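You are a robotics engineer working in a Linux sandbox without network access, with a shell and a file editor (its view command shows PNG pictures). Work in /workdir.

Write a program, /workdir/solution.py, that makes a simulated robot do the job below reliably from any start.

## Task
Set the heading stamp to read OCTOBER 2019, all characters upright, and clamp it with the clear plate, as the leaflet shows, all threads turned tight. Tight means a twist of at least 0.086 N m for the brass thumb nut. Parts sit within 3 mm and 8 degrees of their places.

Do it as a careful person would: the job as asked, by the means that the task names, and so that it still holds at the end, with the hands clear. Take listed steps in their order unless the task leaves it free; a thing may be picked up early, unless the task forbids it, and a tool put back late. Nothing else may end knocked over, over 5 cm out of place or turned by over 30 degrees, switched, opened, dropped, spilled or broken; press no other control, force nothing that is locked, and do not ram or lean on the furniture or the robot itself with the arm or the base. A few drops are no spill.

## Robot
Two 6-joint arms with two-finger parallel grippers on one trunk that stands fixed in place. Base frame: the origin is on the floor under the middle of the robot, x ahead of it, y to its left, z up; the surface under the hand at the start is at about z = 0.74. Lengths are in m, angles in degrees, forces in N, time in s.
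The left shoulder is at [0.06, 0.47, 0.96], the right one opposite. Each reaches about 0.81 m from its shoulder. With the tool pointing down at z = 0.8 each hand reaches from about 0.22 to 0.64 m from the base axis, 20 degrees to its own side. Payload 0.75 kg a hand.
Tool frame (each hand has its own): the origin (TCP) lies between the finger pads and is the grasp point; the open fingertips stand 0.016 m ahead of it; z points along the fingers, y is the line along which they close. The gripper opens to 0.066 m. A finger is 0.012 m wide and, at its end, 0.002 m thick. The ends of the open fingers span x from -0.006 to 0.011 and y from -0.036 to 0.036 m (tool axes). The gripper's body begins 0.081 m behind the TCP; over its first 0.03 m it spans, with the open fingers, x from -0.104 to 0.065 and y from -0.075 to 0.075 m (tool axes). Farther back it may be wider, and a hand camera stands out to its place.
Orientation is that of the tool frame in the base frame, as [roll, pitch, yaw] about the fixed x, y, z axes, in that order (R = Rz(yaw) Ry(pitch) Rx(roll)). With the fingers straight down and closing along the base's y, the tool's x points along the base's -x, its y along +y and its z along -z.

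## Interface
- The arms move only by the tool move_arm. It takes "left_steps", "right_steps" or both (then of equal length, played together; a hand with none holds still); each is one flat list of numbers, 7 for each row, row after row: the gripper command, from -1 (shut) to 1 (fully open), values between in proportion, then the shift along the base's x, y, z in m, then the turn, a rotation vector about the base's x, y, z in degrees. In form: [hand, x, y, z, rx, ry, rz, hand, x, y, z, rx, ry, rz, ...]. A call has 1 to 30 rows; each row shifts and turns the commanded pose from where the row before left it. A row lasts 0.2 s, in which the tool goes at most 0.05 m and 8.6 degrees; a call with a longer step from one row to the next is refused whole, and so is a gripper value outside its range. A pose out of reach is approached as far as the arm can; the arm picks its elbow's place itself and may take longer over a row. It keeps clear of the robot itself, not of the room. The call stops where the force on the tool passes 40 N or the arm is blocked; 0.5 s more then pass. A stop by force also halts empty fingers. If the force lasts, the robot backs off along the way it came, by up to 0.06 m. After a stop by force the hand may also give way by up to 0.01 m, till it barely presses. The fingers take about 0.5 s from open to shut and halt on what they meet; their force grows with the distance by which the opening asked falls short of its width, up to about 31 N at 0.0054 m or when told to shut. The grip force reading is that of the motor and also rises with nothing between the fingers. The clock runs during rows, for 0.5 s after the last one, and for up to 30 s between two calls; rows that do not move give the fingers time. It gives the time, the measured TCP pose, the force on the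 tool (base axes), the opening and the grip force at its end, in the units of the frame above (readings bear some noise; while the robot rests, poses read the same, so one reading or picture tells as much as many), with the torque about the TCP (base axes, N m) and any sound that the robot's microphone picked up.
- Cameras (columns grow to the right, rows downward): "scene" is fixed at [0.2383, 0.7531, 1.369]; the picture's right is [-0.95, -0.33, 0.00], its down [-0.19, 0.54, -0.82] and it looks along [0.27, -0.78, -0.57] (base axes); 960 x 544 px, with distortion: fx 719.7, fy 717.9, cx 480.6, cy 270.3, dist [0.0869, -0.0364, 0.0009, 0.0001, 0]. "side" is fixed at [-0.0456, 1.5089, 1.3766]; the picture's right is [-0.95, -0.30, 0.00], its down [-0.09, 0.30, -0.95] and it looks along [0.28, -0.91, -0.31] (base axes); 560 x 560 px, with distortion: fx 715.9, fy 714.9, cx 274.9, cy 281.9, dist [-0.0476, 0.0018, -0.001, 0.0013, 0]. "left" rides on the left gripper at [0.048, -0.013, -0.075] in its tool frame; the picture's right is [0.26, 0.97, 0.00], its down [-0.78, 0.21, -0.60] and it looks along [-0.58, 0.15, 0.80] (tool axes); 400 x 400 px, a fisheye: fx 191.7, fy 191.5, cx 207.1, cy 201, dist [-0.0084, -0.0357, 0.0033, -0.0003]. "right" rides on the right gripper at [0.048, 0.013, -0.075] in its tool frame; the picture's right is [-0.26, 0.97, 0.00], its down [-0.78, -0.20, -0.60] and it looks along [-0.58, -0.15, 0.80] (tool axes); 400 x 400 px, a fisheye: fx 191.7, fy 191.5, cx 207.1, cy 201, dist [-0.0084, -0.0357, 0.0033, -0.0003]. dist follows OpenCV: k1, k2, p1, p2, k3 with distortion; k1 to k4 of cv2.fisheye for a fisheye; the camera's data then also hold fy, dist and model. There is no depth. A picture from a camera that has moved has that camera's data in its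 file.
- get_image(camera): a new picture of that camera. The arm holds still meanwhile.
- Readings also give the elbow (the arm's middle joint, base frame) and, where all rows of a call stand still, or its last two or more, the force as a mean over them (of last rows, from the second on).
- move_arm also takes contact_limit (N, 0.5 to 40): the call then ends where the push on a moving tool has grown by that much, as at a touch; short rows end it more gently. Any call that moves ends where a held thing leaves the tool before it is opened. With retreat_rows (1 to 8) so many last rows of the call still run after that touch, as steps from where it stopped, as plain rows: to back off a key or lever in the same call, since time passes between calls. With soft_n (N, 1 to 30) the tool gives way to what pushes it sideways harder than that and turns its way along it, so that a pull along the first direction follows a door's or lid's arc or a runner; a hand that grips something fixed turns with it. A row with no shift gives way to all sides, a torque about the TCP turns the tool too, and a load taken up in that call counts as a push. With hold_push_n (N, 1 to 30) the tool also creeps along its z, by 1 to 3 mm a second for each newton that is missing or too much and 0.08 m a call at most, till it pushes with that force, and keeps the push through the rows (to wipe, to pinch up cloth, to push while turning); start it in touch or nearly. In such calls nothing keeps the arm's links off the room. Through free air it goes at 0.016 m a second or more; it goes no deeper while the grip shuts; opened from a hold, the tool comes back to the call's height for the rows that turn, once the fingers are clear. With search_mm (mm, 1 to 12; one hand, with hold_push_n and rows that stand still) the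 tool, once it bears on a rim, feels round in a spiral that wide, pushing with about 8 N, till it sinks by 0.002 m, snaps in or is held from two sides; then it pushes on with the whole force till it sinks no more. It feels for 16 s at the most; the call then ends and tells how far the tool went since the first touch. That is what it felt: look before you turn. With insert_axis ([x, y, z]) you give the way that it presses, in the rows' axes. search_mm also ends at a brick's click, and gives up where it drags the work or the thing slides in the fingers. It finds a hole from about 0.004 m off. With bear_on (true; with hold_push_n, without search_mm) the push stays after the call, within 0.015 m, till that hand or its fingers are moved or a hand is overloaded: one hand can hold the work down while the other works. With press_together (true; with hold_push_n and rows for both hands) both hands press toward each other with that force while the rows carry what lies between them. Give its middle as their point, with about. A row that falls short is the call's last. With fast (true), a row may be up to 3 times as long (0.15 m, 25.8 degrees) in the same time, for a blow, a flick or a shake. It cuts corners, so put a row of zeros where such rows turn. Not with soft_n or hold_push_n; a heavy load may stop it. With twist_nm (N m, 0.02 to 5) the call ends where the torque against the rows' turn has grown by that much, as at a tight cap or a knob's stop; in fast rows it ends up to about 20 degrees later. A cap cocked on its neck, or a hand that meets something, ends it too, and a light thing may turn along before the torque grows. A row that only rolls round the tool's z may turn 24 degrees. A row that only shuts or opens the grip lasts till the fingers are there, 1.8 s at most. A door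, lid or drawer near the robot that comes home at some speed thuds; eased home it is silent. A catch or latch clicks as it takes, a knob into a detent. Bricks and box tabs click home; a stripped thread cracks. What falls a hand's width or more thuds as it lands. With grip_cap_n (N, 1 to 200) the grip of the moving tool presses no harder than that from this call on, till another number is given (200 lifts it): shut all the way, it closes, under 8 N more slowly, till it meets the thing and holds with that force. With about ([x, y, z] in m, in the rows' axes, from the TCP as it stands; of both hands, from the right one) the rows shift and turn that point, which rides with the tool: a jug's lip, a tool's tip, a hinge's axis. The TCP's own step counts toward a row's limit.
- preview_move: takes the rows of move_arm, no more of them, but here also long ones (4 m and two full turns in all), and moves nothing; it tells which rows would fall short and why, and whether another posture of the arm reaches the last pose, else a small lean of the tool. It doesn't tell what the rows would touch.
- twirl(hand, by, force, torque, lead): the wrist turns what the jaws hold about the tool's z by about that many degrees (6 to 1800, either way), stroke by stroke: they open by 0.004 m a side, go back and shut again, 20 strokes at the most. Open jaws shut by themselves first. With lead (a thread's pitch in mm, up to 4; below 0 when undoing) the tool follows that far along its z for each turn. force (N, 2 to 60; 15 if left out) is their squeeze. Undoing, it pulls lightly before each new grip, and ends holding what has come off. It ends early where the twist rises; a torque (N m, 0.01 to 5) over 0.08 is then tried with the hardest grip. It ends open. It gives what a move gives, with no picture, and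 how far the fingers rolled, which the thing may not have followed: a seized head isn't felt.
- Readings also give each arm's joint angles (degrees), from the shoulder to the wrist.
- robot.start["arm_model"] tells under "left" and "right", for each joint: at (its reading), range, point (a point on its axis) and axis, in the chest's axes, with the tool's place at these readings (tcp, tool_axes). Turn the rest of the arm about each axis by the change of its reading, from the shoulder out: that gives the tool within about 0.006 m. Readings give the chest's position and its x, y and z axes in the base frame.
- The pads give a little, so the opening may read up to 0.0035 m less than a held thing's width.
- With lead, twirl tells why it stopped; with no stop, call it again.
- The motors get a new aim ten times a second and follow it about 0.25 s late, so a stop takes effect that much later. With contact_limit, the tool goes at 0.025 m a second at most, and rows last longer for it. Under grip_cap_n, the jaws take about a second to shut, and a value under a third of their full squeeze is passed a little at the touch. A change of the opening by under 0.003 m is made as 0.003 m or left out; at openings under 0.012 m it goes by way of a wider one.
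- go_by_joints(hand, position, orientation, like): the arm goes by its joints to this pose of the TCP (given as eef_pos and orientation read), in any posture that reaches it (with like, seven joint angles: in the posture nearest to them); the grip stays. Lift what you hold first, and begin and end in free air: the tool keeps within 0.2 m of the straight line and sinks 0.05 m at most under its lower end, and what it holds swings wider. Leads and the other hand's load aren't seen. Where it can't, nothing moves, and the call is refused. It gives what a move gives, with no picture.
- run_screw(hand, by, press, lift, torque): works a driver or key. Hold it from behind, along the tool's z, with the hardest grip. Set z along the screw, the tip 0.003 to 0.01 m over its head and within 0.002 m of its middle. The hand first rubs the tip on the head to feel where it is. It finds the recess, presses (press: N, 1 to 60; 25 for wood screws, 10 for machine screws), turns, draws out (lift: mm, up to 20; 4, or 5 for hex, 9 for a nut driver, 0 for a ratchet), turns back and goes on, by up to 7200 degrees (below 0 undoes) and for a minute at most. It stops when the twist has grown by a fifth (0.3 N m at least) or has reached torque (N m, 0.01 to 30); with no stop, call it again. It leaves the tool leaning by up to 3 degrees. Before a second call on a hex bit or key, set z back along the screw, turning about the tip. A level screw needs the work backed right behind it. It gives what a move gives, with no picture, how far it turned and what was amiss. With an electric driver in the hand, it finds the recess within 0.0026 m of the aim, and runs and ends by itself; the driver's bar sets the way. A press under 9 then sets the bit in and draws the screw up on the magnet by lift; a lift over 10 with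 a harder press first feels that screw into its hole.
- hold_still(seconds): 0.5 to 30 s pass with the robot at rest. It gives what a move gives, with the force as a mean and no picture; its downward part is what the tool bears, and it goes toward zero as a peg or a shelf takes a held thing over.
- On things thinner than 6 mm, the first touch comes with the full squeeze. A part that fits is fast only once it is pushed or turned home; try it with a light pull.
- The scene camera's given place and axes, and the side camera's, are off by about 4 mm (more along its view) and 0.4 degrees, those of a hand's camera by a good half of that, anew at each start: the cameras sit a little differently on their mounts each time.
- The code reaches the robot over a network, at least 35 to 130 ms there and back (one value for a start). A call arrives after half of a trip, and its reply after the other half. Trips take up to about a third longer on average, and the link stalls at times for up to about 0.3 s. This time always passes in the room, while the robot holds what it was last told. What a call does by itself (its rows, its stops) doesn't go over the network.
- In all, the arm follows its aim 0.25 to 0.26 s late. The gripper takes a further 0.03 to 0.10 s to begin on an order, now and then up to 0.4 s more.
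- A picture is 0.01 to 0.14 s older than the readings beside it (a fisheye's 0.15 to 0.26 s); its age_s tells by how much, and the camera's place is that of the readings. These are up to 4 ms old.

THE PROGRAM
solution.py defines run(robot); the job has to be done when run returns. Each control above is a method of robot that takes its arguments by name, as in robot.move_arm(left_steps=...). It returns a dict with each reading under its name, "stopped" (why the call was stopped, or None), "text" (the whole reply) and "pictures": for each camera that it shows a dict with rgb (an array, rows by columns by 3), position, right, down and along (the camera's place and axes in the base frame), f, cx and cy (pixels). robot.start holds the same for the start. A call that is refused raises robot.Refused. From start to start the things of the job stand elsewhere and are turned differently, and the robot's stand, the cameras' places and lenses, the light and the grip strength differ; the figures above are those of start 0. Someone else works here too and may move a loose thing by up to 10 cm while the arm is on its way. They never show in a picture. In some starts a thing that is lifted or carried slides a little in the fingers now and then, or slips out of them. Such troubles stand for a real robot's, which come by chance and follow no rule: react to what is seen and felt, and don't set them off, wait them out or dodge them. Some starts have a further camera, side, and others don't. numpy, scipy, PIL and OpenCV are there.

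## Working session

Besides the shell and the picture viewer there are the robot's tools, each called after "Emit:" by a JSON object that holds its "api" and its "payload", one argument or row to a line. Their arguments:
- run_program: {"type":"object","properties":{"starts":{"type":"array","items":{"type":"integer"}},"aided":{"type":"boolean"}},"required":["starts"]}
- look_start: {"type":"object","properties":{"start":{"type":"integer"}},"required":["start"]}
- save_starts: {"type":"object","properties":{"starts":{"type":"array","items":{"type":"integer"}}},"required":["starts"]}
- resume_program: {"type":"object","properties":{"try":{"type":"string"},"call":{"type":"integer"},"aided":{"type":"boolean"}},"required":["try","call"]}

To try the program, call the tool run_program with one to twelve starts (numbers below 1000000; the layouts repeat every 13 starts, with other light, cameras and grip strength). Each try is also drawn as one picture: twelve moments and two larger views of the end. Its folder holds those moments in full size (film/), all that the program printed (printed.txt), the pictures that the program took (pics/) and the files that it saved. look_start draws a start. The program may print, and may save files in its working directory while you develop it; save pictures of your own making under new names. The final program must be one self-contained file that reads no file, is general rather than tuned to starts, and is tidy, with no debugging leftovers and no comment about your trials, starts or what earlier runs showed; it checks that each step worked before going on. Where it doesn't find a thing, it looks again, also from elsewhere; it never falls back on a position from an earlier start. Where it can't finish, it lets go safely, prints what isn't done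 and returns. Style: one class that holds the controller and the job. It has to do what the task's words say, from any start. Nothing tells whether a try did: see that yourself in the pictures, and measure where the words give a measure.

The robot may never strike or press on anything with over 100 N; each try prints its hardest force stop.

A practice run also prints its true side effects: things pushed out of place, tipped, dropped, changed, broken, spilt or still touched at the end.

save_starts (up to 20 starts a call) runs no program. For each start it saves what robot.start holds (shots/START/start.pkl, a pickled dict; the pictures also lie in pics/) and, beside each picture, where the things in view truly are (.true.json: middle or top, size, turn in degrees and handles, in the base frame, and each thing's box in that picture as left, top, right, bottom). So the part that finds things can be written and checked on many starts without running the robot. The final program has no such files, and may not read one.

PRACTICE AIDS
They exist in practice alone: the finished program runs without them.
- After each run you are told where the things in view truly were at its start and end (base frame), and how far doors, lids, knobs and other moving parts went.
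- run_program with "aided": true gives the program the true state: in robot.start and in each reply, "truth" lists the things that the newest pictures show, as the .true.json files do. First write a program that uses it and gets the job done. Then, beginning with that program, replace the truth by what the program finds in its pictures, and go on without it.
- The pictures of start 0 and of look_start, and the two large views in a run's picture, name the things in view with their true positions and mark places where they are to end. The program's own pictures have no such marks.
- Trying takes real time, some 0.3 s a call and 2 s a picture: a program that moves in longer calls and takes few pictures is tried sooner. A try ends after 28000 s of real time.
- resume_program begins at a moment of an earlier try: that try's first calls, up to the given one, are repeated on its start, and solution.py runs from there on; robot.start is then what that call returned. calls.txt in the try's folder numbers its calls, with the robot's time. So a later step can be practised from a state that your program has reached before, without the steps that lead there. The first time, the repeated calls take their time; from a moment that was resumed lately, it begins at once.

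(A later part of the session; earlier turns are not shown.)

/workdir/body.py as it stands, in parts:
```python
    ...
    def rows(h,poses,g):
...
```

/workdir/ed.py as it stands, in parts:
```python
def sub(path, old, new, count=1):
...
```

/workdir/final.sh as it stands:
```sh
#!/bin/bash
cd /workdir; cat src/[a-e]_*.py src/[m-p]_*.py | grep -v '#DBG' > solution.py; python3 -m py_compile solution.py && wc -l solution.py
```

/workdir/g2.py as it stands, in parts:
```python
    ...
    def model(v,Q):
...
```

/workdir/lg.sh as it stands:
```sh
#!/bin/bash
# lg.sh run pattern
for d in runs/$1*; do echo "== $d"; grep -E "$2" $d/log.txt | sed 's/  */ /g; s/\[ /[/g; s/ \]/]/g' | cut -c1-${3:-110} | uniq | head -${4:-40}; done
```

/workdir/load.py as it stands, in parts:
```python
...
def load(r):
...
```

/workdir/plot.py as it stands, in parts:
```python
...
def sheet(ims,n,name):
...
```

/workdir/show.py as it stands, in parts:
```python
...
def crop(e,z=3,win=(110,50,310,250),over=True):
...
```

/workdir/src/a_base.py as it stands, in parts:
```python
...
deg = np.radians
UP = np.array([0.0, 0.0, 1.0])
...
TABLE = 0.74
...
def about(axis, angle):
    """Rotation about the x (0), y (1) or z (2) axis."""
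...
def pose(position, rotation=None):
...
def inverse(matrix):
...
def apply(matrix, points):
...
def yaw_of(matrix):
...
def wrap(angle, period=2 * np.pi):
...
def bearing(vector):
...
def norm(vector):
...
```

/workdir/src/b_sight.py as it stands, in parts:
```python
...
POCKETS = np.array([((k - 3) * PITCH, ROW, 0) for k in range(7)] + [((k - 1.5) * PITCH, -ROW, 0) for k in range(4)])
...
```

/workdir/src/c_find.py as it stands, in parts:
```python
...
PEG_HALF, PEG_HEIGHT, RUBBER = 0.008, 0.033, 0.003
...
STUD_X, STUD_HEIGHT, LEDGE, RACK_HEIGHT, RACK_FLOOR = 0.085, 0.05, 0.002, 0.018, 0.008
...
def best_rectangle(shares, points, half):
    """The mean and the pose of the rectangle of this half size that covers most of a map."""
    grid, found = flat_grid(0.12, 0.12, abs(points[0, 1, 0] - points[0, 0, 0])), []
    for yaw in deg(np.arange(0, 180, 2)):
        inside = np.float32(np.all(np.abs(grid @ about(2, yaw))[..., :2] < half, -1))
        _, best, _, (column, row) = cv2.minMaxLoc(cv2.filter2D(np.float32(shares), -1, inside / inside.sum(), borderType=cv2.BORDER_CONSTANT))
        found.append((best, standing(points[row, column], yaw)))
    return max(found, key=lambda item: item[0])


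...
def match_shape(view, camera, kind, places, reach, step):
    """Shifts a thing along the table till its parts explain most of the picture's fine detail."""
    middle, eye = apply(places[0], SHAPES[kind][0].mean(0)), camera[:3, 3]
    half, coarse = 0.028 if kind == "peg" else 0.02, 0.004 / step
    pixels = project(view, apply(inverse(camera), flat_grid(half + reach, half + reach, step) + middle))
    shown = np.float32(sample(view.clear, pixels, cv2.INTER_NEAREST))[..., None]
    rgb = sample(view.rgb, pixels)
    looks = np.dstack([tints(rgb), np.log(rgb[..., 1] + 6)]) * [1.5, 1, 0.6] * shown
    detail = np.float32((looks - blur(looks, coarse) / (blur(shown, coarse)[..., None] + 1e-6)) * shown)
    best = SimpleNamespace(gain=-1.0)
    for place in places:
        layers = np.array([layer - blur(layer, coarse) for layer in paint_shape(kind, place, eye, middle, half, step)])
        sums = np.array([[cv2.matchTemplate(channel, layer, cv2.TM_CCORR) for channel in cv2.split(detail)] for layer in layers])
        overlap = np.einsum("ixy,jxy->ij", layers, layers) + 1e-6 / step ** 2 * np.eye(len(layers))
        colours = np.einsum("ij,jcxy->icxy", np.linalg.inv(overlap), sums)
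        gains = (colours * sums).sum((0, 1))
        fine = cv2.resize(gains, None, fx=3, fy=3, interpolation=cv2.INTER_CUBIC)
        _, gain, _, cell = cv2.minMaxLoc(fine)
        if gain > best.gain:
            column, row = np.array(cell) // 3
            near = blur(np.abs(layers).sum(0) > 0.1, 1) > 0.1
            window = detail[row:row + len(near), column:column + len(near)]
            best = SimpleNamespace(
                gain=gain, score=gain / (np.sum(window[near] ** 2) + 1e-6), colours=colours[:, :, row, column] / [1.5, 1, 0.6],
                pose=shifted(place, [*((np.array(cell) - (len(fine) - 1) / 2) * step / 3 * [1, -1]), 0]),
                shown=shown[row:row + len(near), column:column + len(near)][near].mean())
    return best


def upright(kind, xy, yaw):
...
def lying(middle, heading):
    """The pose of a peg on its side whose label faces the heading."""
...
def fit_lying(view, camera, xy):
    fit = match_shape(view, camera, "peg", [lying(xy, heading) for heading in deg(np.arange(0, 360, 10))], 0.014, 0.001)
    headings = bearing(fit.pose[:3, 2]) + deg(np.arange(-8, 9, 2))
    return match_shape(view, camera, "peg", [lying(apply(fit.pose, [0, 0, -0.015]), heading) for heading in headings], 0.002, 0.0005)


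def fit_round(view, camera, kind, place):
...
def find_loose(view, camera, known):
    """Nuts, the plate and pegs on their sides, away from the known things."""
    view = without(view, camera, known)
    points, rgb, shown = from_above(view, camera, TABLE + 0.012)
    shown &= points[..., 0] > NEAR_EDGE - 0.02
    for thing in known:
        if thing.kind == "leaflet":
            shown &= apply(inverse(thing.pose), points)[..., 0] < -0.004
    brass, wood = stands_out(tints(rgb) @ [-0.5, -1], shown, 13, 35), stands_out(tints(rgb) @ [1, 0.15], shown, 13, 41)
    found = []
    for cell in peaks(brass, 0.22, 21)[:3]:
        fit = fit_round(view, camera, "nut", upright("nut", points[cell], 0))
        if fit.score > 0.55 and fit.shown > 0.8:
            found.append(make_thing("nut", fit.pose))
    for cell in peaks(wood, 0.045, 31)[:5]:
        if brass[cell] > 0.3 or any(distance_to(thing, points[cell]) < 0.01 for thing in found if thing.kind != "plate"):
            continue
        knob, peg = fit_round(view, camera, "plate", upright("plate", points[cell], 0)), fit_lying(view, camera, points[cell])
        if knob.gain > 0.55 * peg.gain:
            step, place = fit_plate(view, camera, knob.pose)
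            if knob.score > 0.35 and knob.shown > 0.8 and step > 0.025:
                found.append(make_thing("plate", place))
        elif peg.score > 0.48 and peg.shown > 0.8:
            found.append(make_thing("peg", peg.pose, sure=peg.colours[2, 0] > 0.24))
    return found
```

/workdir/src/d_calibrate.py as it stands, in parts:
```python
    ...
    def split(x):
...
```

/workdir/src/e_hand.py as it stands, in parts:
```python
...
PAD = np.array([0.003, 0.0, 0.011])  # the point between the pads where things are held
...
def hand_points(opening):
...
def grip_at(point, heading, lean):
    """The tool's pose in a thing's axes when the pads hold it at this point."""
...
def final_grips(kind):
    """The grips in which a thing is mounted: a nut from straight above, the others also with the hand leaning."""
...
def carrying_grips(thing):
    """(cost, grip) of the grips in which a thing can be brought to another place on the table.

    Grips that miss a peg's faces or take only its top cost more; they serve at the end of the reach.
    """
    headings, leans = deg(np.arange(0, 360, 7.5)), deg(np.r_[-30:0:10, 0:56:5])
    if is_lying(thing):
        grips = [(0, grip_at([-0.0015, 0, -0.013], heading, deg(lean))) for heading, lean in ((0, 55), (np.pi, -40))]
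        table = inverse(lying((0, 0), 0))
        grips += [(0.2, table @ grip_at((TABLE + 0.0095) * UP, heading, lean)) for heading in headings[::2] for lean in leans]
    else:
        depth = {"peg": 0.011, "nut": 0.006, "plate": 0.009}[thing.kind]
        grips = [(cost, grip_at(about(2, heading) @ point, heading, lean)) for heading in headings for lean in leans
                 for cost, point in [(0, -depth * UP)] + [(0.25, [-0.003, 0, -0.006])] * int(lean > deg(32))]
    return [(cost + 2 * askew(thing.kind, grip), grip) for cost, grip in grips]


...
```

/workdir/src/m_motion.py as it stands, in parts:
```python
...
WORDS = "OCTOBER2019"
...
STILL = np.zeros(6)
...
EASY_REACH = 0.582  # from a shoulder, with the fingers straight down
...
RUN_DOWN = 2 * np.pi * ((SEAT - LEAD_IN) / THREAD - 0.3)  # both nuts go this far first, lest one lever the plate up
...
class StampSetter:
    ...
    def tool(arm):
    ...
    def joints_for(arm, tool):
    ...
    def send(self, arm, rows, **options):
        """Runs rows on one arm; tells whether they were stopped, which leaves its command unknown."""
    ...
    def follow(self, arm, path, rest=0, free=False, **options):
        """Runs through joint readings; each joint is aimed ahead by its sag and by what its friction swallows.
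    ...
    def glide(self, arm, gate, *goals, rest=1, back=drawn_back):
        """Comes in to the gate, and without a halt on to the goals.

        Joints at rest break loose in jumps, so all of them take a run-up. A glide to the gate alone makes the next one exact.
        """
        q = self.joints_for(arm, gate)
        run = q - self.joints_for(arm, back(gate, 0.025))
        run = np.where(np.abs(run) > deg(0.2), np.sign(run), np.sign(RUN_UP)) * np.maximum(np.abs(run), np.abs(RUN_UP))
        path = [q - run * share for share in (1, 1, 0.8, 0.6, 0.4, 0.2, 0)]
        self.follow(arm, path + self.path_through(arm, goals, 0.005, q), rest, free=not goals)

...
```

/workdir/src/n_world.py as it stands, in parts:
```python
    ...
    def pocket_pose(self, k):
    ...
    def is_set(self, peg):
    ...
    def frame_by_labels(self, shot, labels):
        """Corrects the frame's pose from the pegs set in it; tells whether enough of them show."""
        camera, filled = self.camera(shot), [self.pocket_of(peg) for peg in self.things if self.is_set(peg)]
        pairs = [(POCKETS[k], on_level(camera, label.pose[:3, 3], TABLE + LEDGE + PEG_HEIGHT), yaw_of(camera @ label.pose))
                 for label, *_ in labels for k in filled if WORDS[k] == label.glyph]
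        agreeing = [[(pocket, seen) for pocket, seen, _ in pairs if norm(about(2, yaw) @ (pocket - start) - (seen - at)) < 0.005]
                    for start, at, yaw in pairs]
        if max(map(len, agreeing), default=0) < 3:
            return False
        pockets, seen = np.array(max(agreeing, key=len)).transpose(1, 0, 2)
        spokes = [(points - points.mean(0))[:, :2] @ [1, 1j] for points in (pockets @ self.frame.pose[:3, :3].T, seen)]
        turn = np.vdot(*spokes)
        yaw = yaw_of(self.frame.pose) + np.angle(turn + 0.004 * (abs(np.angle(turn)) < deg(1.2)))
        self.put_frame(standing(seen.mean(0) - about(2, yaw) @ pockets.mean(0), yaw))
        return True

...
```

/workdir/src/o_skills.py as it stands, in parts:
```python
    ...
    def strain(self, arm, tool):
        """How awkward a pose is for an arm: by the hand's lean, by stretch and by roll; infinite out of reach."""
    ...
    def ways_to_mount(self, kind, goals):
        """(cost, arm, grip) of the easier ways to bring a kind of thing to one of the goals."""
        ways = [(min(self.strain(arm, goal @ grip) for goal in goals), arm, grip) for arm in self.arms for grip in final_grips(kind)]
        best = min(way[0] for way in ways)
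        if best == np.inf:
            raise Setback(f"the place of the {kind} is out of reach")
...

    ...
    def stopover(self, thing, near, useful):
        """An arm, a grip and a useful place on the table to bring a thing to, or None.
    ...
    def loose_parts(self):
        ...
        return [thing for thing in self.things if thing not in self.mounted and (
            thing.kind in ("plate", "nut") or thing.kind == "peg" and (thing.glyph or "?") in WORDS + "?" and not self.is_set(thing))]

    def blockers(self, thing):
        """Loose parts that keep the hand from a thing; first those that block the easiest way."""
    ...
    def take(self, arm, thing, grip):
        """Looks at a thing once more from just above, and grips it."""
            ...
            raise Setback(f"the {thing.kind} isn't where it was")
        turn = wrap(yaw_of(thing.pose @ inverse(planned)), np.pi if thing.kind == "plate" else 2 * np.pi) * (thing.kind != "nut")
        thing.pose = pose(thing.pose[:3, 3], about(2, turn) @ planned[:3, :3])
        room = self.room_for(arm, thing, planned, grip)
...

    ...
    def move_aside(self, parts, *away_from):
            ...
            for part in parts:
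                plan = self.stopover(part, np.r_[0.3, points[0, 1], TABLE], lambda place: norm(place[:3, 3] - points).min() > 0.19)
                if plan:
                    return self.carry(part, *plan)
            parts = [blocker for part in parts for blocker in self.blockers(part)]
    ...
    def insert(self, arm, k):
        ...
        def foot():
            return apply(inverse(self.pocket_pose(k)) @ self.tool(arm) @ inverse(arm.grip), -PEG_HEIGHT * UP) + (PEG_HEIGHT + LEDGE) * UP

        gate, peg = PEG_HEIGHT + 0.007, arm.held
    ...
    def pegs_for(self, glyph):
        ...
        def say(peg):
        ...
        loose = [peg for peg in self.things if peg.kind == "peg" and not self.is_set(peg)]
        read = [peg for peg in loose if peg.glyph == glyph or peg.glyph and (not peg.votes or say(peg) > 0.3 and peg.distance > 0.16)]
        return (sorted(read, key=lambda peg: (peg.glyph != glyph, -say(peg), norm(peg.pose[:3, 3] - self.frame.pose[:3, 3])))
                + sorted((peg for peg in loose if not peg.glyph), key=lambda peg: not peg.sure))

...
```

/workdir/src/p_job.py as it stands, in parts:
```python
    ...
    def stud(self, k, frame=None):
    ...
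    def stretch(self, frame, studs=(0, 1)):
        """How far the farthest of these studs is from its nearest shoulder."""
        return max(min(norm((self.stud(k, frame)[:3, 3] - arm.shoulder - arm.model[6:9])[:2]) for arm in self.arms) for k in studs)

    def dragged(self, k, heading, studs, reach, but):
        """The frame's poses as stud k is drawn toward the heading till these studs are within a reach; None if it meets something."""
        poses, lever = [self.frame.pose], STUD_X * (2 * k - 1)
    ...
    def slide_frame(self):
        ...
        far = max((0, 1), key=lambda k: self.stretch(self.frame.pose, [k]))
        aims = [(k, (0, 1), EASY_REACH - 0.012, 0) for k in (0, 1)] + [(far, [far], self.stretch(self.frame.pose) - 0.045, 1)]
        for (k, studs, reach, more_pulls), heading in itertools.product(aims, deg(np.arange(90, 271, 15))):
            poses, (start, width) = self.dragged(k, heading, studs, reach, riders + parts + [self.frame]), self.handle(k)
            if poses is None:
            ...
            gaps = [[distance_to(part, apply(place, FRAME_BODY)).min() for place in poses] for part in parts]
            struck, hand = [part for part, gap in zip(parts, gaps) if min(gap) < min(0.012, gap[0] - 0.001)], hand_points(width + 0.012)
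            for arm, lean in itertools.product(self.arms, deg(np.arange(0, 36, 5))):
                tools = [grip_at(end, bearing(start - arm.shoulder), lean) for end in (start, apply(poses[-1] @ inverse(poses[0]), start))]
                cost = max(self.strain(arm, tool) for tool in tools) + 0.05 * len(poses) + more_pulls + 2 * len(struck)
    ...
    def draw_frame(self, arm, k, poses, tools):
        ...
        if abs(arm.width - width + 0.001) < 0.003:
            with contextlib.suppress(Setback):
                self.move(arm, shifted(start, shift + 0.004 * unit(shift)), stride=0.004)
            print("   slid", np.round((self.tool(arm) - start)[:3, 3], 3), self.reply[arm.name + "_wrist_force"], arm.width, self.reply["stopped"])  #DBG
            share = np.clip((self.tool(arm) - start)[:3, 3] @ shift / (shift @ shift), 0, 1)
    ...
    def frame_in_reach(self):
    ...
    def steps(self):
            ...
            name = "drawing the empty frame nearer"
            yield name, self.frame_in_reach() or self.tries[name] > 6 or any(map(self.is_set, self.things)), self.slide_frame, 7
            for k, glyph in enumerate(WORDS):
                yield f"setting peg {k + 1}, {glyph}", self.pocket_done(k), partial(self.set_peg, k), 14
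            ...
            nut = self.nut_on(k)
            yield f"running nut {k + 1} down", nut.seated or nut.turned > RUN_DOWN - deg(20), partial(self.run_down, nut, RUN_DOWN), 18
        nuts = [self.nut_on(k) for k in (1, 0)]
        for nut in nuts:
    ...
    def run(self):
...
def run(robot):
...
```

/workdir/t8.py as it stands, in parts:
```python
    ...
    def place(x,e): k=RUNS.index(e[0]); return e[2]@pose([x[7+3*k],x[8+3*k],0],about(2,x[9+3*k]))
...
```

```bash
cd /workdir; python3 - <<'E'
from ed import *
sub('c_find.py','''        _, best, _, (column, row) = cv2.minMaxLoc(cv2.filter2D(np.float32(shares), -1, inside / inside.sum(), borderType=cv2.BORDER_CONSTANT))
''','''        means = cv2.filter2D(np.float32(shares), -1, inside / inside.sum(), borderType=cv2.BORDER_CONSTANT)
        _, best, _, (column, row) = cv2.minMaxLoc(means)
''')
sub('c_find.py','''        sums = np.array([[cv2.matchTemplate(channel, layer, cv2.TM_CCORR) for channel in cv2.split(detail)] for layer in layers])
''','''        sums = np.array([[cv2.matchTemplate(channel, layer, cv2.TM_CCORR) for channel in cv2.split(detail)]
                         for layer in layers])
''')
sub('c_find.py','''                gain=gain, score=gain / (np.sum(window[near] ** 2) + 1e-6), colours=colours[:, :, row, column] / [1.5, 1, 0.6],
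''','''                gain=gain, score=gain / (np.sum(window[near] ** 2) + 1e-6),
                colours=colours[:, :, row, column] / [1.5, 1, 0.6],
''')
sub('c_find.py','''    headings = bearing(fit.pose[:3, 2]) + deg(np.arange(-8, 9, 2))
    return match_shape(view, camera, "peg", [lying(apply(fit.pose, [0, 0, -0.015]), heading) for heading in headings], 0.002, 0.0005)
''','''    middle, headings = apply(fit.pose, [0, 0, -0.015]), bearing(fit.pose[:3, 2]) + deg(np.arange(-8, 9, 2))
    return match_shape(view, camera, "peg", [lying(middle, heading) for heading in headings], 0.002, 0.0005)
''')
sub('c_find.py','''        knob, peg = fit_round(view, camera, "plate", upright("plate", points[cell], 0)), fit_lying(view, camera, points[cell])
''','''        knob = fit_round(view, camera, "plate", upright("plate", points[cell], 0))
        peg = fit_lying(view, camera, points[cell])
''')
sub('e_hand.py','''        grips += [(0.2, table @ grip_at((TABLE + 0.0095) * UP, heading, lean)) for heading in headings[::2] for lean in leans]
''','''        grips += [(0.2, table @ grip_at((TABLE + 0.0095) * UP, heading, lean))
                  for heading in headings[::2] for lean in leans]
''')
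sub('m_motion.py','''        Joints at rest break loose in jumps, so all of them take a run-up. A glide to the gate alone makes the next one exact.
''','''        Joints at rest break loose in jumps, so all of them take a run-up.
        A glide to the gate alone makes the next one exact.
''')
sub('n_world.py','''        agreeing = [[(pocket, seen) for pocket, seen, _ in pairs if norm(about(2, yaw) @ (pocket - start) - (seen - at)) < 0.005]
                    for start, at, yaw in pairs]
''','''        agreeing = [[(pocket, seen) for pocket, seen, _ in pairs
                     if norm(about(2, yaw) @ (pocket - start) - (seen - at)) < 0.005] for start, at, yaw in pairs]
''')
sub('o_skills.py','''        ways = [(min(self.strain(arm, goal @ grip) for goal in goals), arm, grip) for arm in self.arms for grip in final_grips(kind)]
''','''        ways = [(min(self.strain(arm, goal @ grip) for goal in goals), arm, grip)
                for arm in self.arms for grip in final_grips(kind)]
''')
sub('o_skills.py','''            thing.kind in ("plate", "nut") or thing.kind == "peg" and (thing.glyph or "?") in WORDS + "?" and not self.is_set(thing))]
''','''            thing.kind in ("plate", "nut")
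            or thing.kind == "peg" and (thing.glyph or "?") in WORDS + "?" and not self.is_set(thing))]
''')
sub('o_skills.py','''        turn = wrap(yaw_of(thing.pose @ inverse(planned)), np.pi if thing.kind == "plate" else 2 * np.pi) * (thing.kind != "nut")
''','''        period = np.pi if thing.kind == "plate" else 2 * np.pi
        turn = wrap(yaw_of(thing.pose @ inverse(planned)), period) * (thing.kind != "nut")
''')
sub('o_skills.py','''                plan = self.stopover(part, np.r_[0.3, points[0, 1], TABLE], lambda place: norm(place[:3, 3] - points).min() > 0.19)
''','''                plan = self.stopover(part, np.r_[0.3, points[0, 1], TABLE],
                                     lambda place: norm(place[:3, 3] - points).min() > 0.19)
''')
sub('o_skills.py','''            return apply(inverse(self.pocket_pose(k)) @ self.tool(arm) @ inverse(arm.grip), -PEG_HEIGHT * UP) + (PEG_HEIGHT + LEDGE) * UP
''','''            return apply(inverse(self.frame.pose) @ self.tool(arm) @ inverse(arm.grip), -PEG_HEIGHT * UP) - POCKETS[k]
''')
sub('o_skills.py','''        read = [peg for peg in loose if peg.glyph == glyph or peg.glyph and (not peg.votes or say(peg) > 0.3 and peg.distance > 0.16)]
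''','''        read = [peg for peg in loose
                if peg.glyph == glyph or peg.glyph and (not peg.votes or say(peg) > 0.3 and peg.distance > 0.16)]
''')
sub('p_job.py','''        return max(min(norm((self.stud(k, frame)[:3, 3] - arm.shoulder - arm.model[6:9])[:2]) for arm in self.arms) for k in studs)
''','''        shoulders = np.array([arm.shoulder + arm.model[6:9] for arm in self.arms])
        return max(norm((self.stud(k, frame)[:3, 3] - shoulders)[:, :2]).min() for k in studs)
''')
sub('p_job.py','''        """The frame's poses as stud k is drawn toward the heading till these studs are within a reach; None if it meets something."""''','''        """The frame's poses as stud k is drawn along a heading till the studs are in reach; None if it meets something."""''')
sub('p_job.py','''        aims = [(k, (0, 1), EASY_REACH - 0.012, 0) for k in (0, 1)] + [(far, [far], self.stretch(self.frame.pose) - 0.045, 1)]
''','''        aims = [(k, (0, 1), EASY_REACH - 0.012, 0) for k in (0, 1)]
        aims.append((far, [far], self.stretch(self.frame.pose) - 0.045, 1))
''')
sub('p_job.py','''            struck, hand = [part for part, gap in zip(parts, gaps) if min(gap) < min(0.012, gap[0] - 0.001)], hand_points(width + 0.012)
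''','''            struck = [part for part, gap in zip(parts, gaps) if min(gap) < min(0.012, gap[0] - 0.001)]
            hand, ends = hand_points(width + 0.012), (start, apply(poses[-1] @ inverse(poses[0]), start))
''')
sub('p_job.py','''for end in (start, apply(poses[-1] @ inverse(poses[0]), start))]''','''for end in ends]''')
sub('p_job.py','''        with contextlib.suppress(Setback):
            self.follow(arm, [self.joints_for(arm, tool @ pose(PAD, about(2, turn)) @ pose(-PAD)) for turn in turns], twist_nm=twist)
''','''        path = [self.joints_for(arm, tool @ pose(PAD, about(2, turn)) @ pose(-PAD)) for turn in turns]
        with contextlib.suppress(Setback):
            self.follow(arm, path, twist_nm=twist)
''')
sub('p_job.py','''            yield name, self.frame_in_reach() or self.tries[name] > 6 or any(map(self.is_set, self.things)), self.slide_frame, 7
''','''            put_off = self.tries[name] > 6 or any(map(self.is_set, self.things))
            yield name, self.frame_in_reach() or put_off, self.slide_frame, 7
''')
sub('p_job.py','''            yield f"running nut {k + 1} down", nut.seated or nut.turned > RUN_DOWN - deg(20), partial(self.run_down, nut, RUN_DOWN), 18
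''','''            down = nut.seated or nut.turned > RUN_DOWN - deg(20)
            yield f"running nut {k + 1} down", down, partial(self.run_down, nut, RUN_DOWN), 18
''')
E
cat > src/x_drop.py <<'E'

def experiment(s):
    R = np.random.default_rng(int(abs(s.arms[0].q.sum()) * 1e4)); send = s.send; seen = set()
    def dropping(arm, rows, **o):
        t = arm.held
        if t is not None and not o and len(rows) > 9 and id(t) not in seen and rows[0][2] > 0.004 and abs(s.tool(arm)[2, 3] - 0.77) < 0.03:
            seen.add(id(t))
            if R.random() < (0.2 if t.kind == 'peg' else 0.5) and s.dropped.count(t.kind) < (3 if t.kind == 'peg' else 1):
                k = int(R.integers(2, len(rows) - 3)); s.dropped.append(t.kind)
                send(arm, rows[:k]); arm.opening = 0.024; send(arm, [STILL] * 2); arm.opening = 0.0; send(arm, [STILL])
                arm.command, arm.in_step = arm.q, False
                print('DROP', t.kind, t.glyph, k, len(rows), np.round(s.tool(arm)[:3, 3], 3), s.robot.last.get('sound'))
                s.reply['stopped'] = 'injected drop'
                return True
        return send(arm, rows, **o)
    s.send = dropping; s.dropped = []
    s.run()
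E
./build.sh src/z_dev.py src/x_drop.py; ./cov.sh 6
```

```text
2026 solution.py
done 12 of 12
```

Emit:
{"api": "run_program", "payload": {
  "starts": [52,58],
  "aided": true
}}

```text
start 52: the program ran to its end; ended at 2095 s after 1009 calls; force stops 0; side effects: none; picture: runs/038_start52/film.png
truly, at the start (base frame, m): stamp frame middle [0.324, -0.175, 0.765], turned -116.0 degrees; letter o peg middle [0.549, 0.023, 0.756], turned -18.0 degrees; letter c peg middle [0.443, 0.036, 0.756], turned 69.0 degrees; letter t peg middle [0.538, 0.298, 0.756], turned -125.0 degrees; letter o peg middle [0.417, 0.164, 0.756], turned -120.0 degrees; letter b peg middle [0.38, 0.113, 0.756], turned -128.0 degrees; letter e peg middle [0.665, 0.231, 0.756], turned 143.0 degrees; letter r peg middle [0.681, 0.324, 0.756], turned -52.0 degrees; figure two peg middle [0.519, -0.029, 0.756], turned -91.0 degrees; figure zero peg middle [0.453, -0.058, 0.756], turned 158.0 degrees; figure one peg middle [0.372, -0.342, 0.756], turned 42.0 degrees; figure nine peg middle [0.61, -0.235, 0.756], turned 119.0 degrees; clear clamp plate middle [0.607, -0.063, 0.753], turned 92.0 degrees; brass thumb nut middle [0.5, -0.173, 0.747], turned -3.0 degrees; brass thumb nut middle [0.691, -0.216, 0.747], turned 139.0 degrees; letter m peg middle [0.528, 0.103, 0.764], turned -90.0 degrees
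truly, at the end (base frame, m): stamp frame middle [0.324, -0.175, 0.765], turned -116.0 degrees; letter o peg middle [0.367, -0.128, 0.758], turned -117.0 degrees; letter c peg middle [0.358, -0.147, 0.758], turned -117.0 degrees; letter t peg middle [0.349, -0.165, 0.758], turned -116.0 degrees; letter o peg middle [0.34, -0.183, 0.758], turned -116.0 degrees; letter b peg middle [0.331, -0.202, 0.758], turned -116.0 degrees; letter e peg middle [0.562, 0.116, 0.774], turned -164.0 degrees; letter r peg middle [0.681, 0.324, 0.756], turned -52.0 degrees; figure two peg middle [0.519, -0.029, 0.756], turned -91.0 degrees; figure zero peg middle [0.453, -0.058, 0.756], turned 158.0 degrees; figure one peg middle [0.372, -0.342, 0.756], turned 42.0 degrees; figure nine peg middle [0.61, -0.235, 0.756], turned 119.0 degrees; clear clamp plate middle [0.607, -0.063, 0.753], turned 92.0 degrees; brass thumb nut middle [0.5, -0.173, 0.747], turned -3.0 degrees; brass thumb nut middle [0.691, -0.216, 0.747], turned 139.0 degrees; figure three peg middle [0.551, -0.327, 0.764], turned 180.0 degrees

start 58: the program ran to its end; ended at 1125 s after 464 calls; force stops 1, the hardest at 51 N; side effects: none; picture: runs/038_start58/film.png
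truly, at the start (base frame, m): stamp frame middle [0.419, -0.084, 0.765], turned -17.0 degrees; letter o peg middle [0.675, 0.146, 0.756], turned 31.0 degrees; letter c peg middle [0.408, 0.044, 0.756], turned -149.0 degrees; letter t peg middle [0.4, 0.005, 0.756], turned -166.0 degrees; letter o peg middle [0.374, 0.229, 0.756], turned -146.0 degrees; letter b peg middle [0.501, 0.277, 0.756], turned -162.0 degrees; letter e peg middle [0.576, 0.276, 0.756], turned -125.0 degrees; letter r peg middle [0.608, 0.313, 0.756], turned 165.0 degrees; figure two peg middle [0.636, -0.365, 0.756], turned -82.0 degrees; figure zero peg middle [0.558, -0.299, 0.756], turned 151.0 degrees; figure one peg middle [0.495, -0.187, 0.756], turned -127.0 degrees; figure nine peg middle [0.398, -0.232, 0.756], turned -51.0 degrees; clear clamp plate middle [0.575, -0.053, 0.753], turned -95.0 degrees; brass thumb nut middle [0.477, -0.416, 0.747], turned 20.0 degrees; brass thumb nut middle [0.293, -0.378, 0.747], turned 125.0 degrees; letter m peg middle [0.478, 0.103, 0.764], turned -90.0 degrees
truly, at the end (base frame, m): stamp frame middle [0.419, -0.084, 0.765], turned -17.0 degrees; letter o peg middle [0.366, -0.048, 0.758], turned -17.0 degrees; letter c peg middle [0.385, -0.054, 0.758], turned -17.0 degrees; letter t peg middle [0.405, -0.061, 0.758], turned -17.0 degrees; letter o peg middle [0.425, -0.066, 0.758], turned -17.0 degrees; letter b peg middle [0.444, -0.072, 0.758], turned -17.0 degrees; letter e peg middle [0.464, -0.078, 0.758], turned -17.0 degrees; letter r peg middle [0.484, -0.084, 0.758], turned -17.0 degrees; figure two peg middle [0.384, -0.092, 0.758], turned -17.0 degrees; figure zero peg middle [0.404, -0.098, 0.758], turned -17.0 degrees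; figure one peg middle [0.424, -0.104, 0.759], turned -17.0 degrees; figure nine peg middle [0.443, -0.11, 0.758], turned -17.0 degrees; clear clamp plate middle [0.412, -0.143, 0.78], turned -151.0 degrees; brass thumb nut middle [0.477, -0.416, 0.747], turned 20.0 degrees; brass thumb nut middle [0.293, -0.378, 0.747], turned 125.0 degrees; figure three peg middle [0.501, -0.327, 0.764], turned -180.0 degrees
```

```bash
cd /workdir; ./lg.sh 038 "DROP|Setback|Not done|Done|Trace|None width|force" 170 45
```

```text
== runs/038_start52
[224] DROP peg E 7 22 [0.569 0.153 0.83] None
[224] Setback: the left arm has stopped: injected drop
[373] Setback: a part can't be found
[431] Setback: a part can't be found
[489] Setback: a part can't be found
[547] Setback: a part can't be found
[757] Setback: a part can't be found
[815] Setback: a part can't be found
[949] Setback: a part can't be found
[1007] Setback: a part can't be found
[1009] Not done: setting peg 6, E, and what follows it.
== runs/038_start58
[71] DROP peg O 3 27 [0.37 0.233 0.824] None
[71] Setback: the left arm has stopped: injected drop
[127] DROP peg T 24 30 [0.405 -0.037 0.835] None
[127] Setback: the right arm has stopped: injected drop
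[151] took right peg None width 0.0149 lean 5 room 0.009
[171] took left peg None width 0.0149 lean 35 room 0.016
[210] took left peg None width 0.0149 lean 35 room 0.03
[342] DROP peg 2 13 19 [0.426 -0.173 0.836] None
[342] Setback: the right arm has stopped: injected drop
[418] took right plate None width 0.0149 lean 30 room 0.008
[421] DROP plate None 17 30 [0.436 -0.103 0.866] None
[421] Setback: the right arm has stopped: injected drop
[429] Setback: things have moved around the plate
[434] Setback: things have moved around the plate
[444] text move_arm ['stops so far: 1, the hardest at 51 N', 'stopped in row 9 (right hand): the force on the tool passed its limit at 51 N (the readings are from after t
[444] Setback: the right arm has stopped: stopped in row 9 (right hand): the force on the tool passed its limit at 51 N (the readings are from after the stop); the comman
[449] Setback: things have moved around the plate
[454] Setback: things have moved around the plate
[457] Setback: things have moved around the plate
[462] Setback: things have moved around the plate
[464] Not done: laying the plate on, and what follows it.
```

```bash
cd /workdir; python3 - <<'E'
import pickle,numpy as np
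L=pickle.load(open('runs/038_start52/log.pkl','rb'))
print([s['call'] for s in L if 215<s['call']<260]);print([t for s in L if 224<s['call']<235 for t in s['truth'] if 'letter e' in t['name']][:1])
L=pickle.load(open('runs/038_start58/log.pkl','rb'))
print([s['call'] for s in L if 415<s['call']<470]);print([t for s in L if 421<s['call']<435 for t in s['truth'] if 'plate' in t['name']][:1])
E
awk -F'[][]' '$2>=215 && $2<=380' runs/038_start52/log.txt | grep -v frame | head -20 | cut -c1-150
python3 - <<'E'
import sys,builtins,pickle
sys.argv=['x'];exec(open('/workdir/show.py').read().split("if __name__")[0])
A=pickle.load(open('runs/038_start52/log.pkl','rb'));B=pickle.load(open('runs/038_start58/log.pkl','rb'))
sheet([crop(e,1,(40,20,360,340),False) for e in [a for a in A if a['call']>224][:4]+[b for b in B if b['call']>421][:4]],4,'a')
E
```

```text
[219, 230, 232, 234, 236, 238, 240, 242, 244, 246, 248, 250, 252, 254, 256, 258]
[{'name': 'letter e peg', 'centre': [0.562, 0.116, 0.774], 'size': [0.016, 0.016, 0.033], 'yaw': -164.0, 'tilt': 180, 'foot_top_z': [0.758, 0.791]}]
[426, 429, 432, 434, 437, 439, 441, 449, 452, 454, 457, 460, 462]
[{'name': 'clear clamp plate', 'centre': [0.415, -0.141, 0.781], 'size': [0.19, 0.056, 0.026], 'yaw': -151.0, 'tilt': 17, 'foot_top_z': [0.739, 0.822]}]
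[220]    descended [0.5 0.2 0.5]
[221]    took left peg E width 0.015 lean 20 room 0.014
[224] DROP peg E 7 22 [0.569 0.153 0.83 ] None
[224] Setback: the left arm has stopped: injected drop
[227]    sync
[326]    sync
[373] Setback: a part can't be found
```

View /workdir/view/a.png

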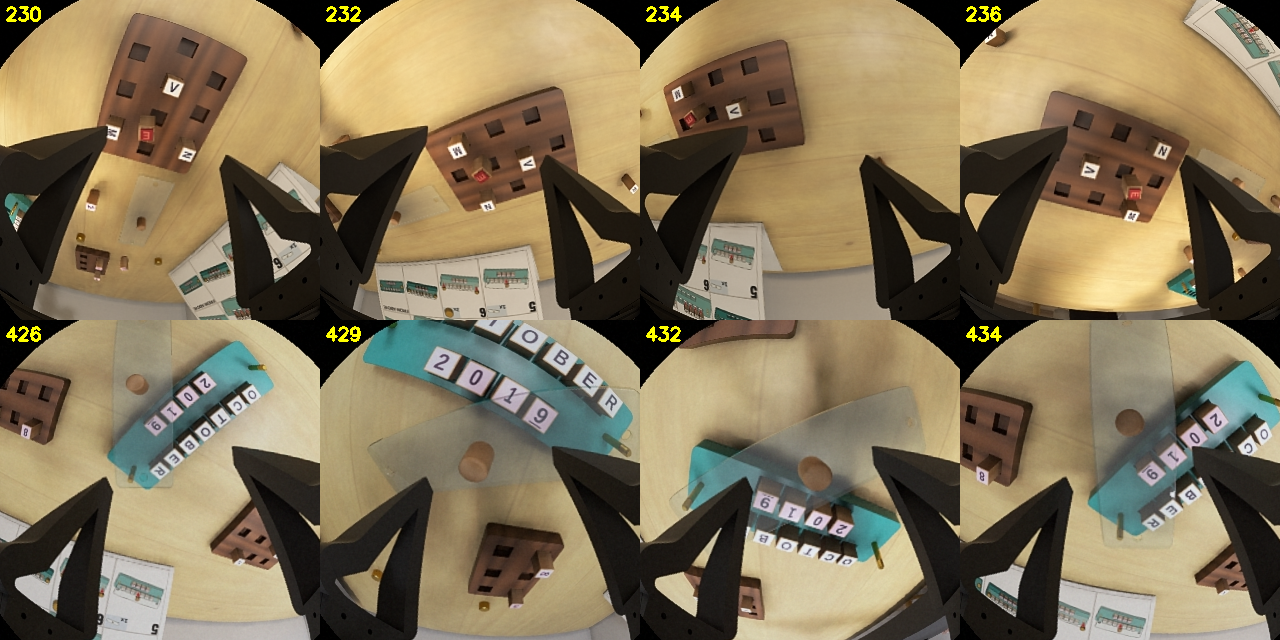

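```bash
cd /workdir; ./final.sh; grep -n "DBG\|truth\|pickle" solution.py; cp solution.py final_v1.py
```

```text
1940 solution.py
```

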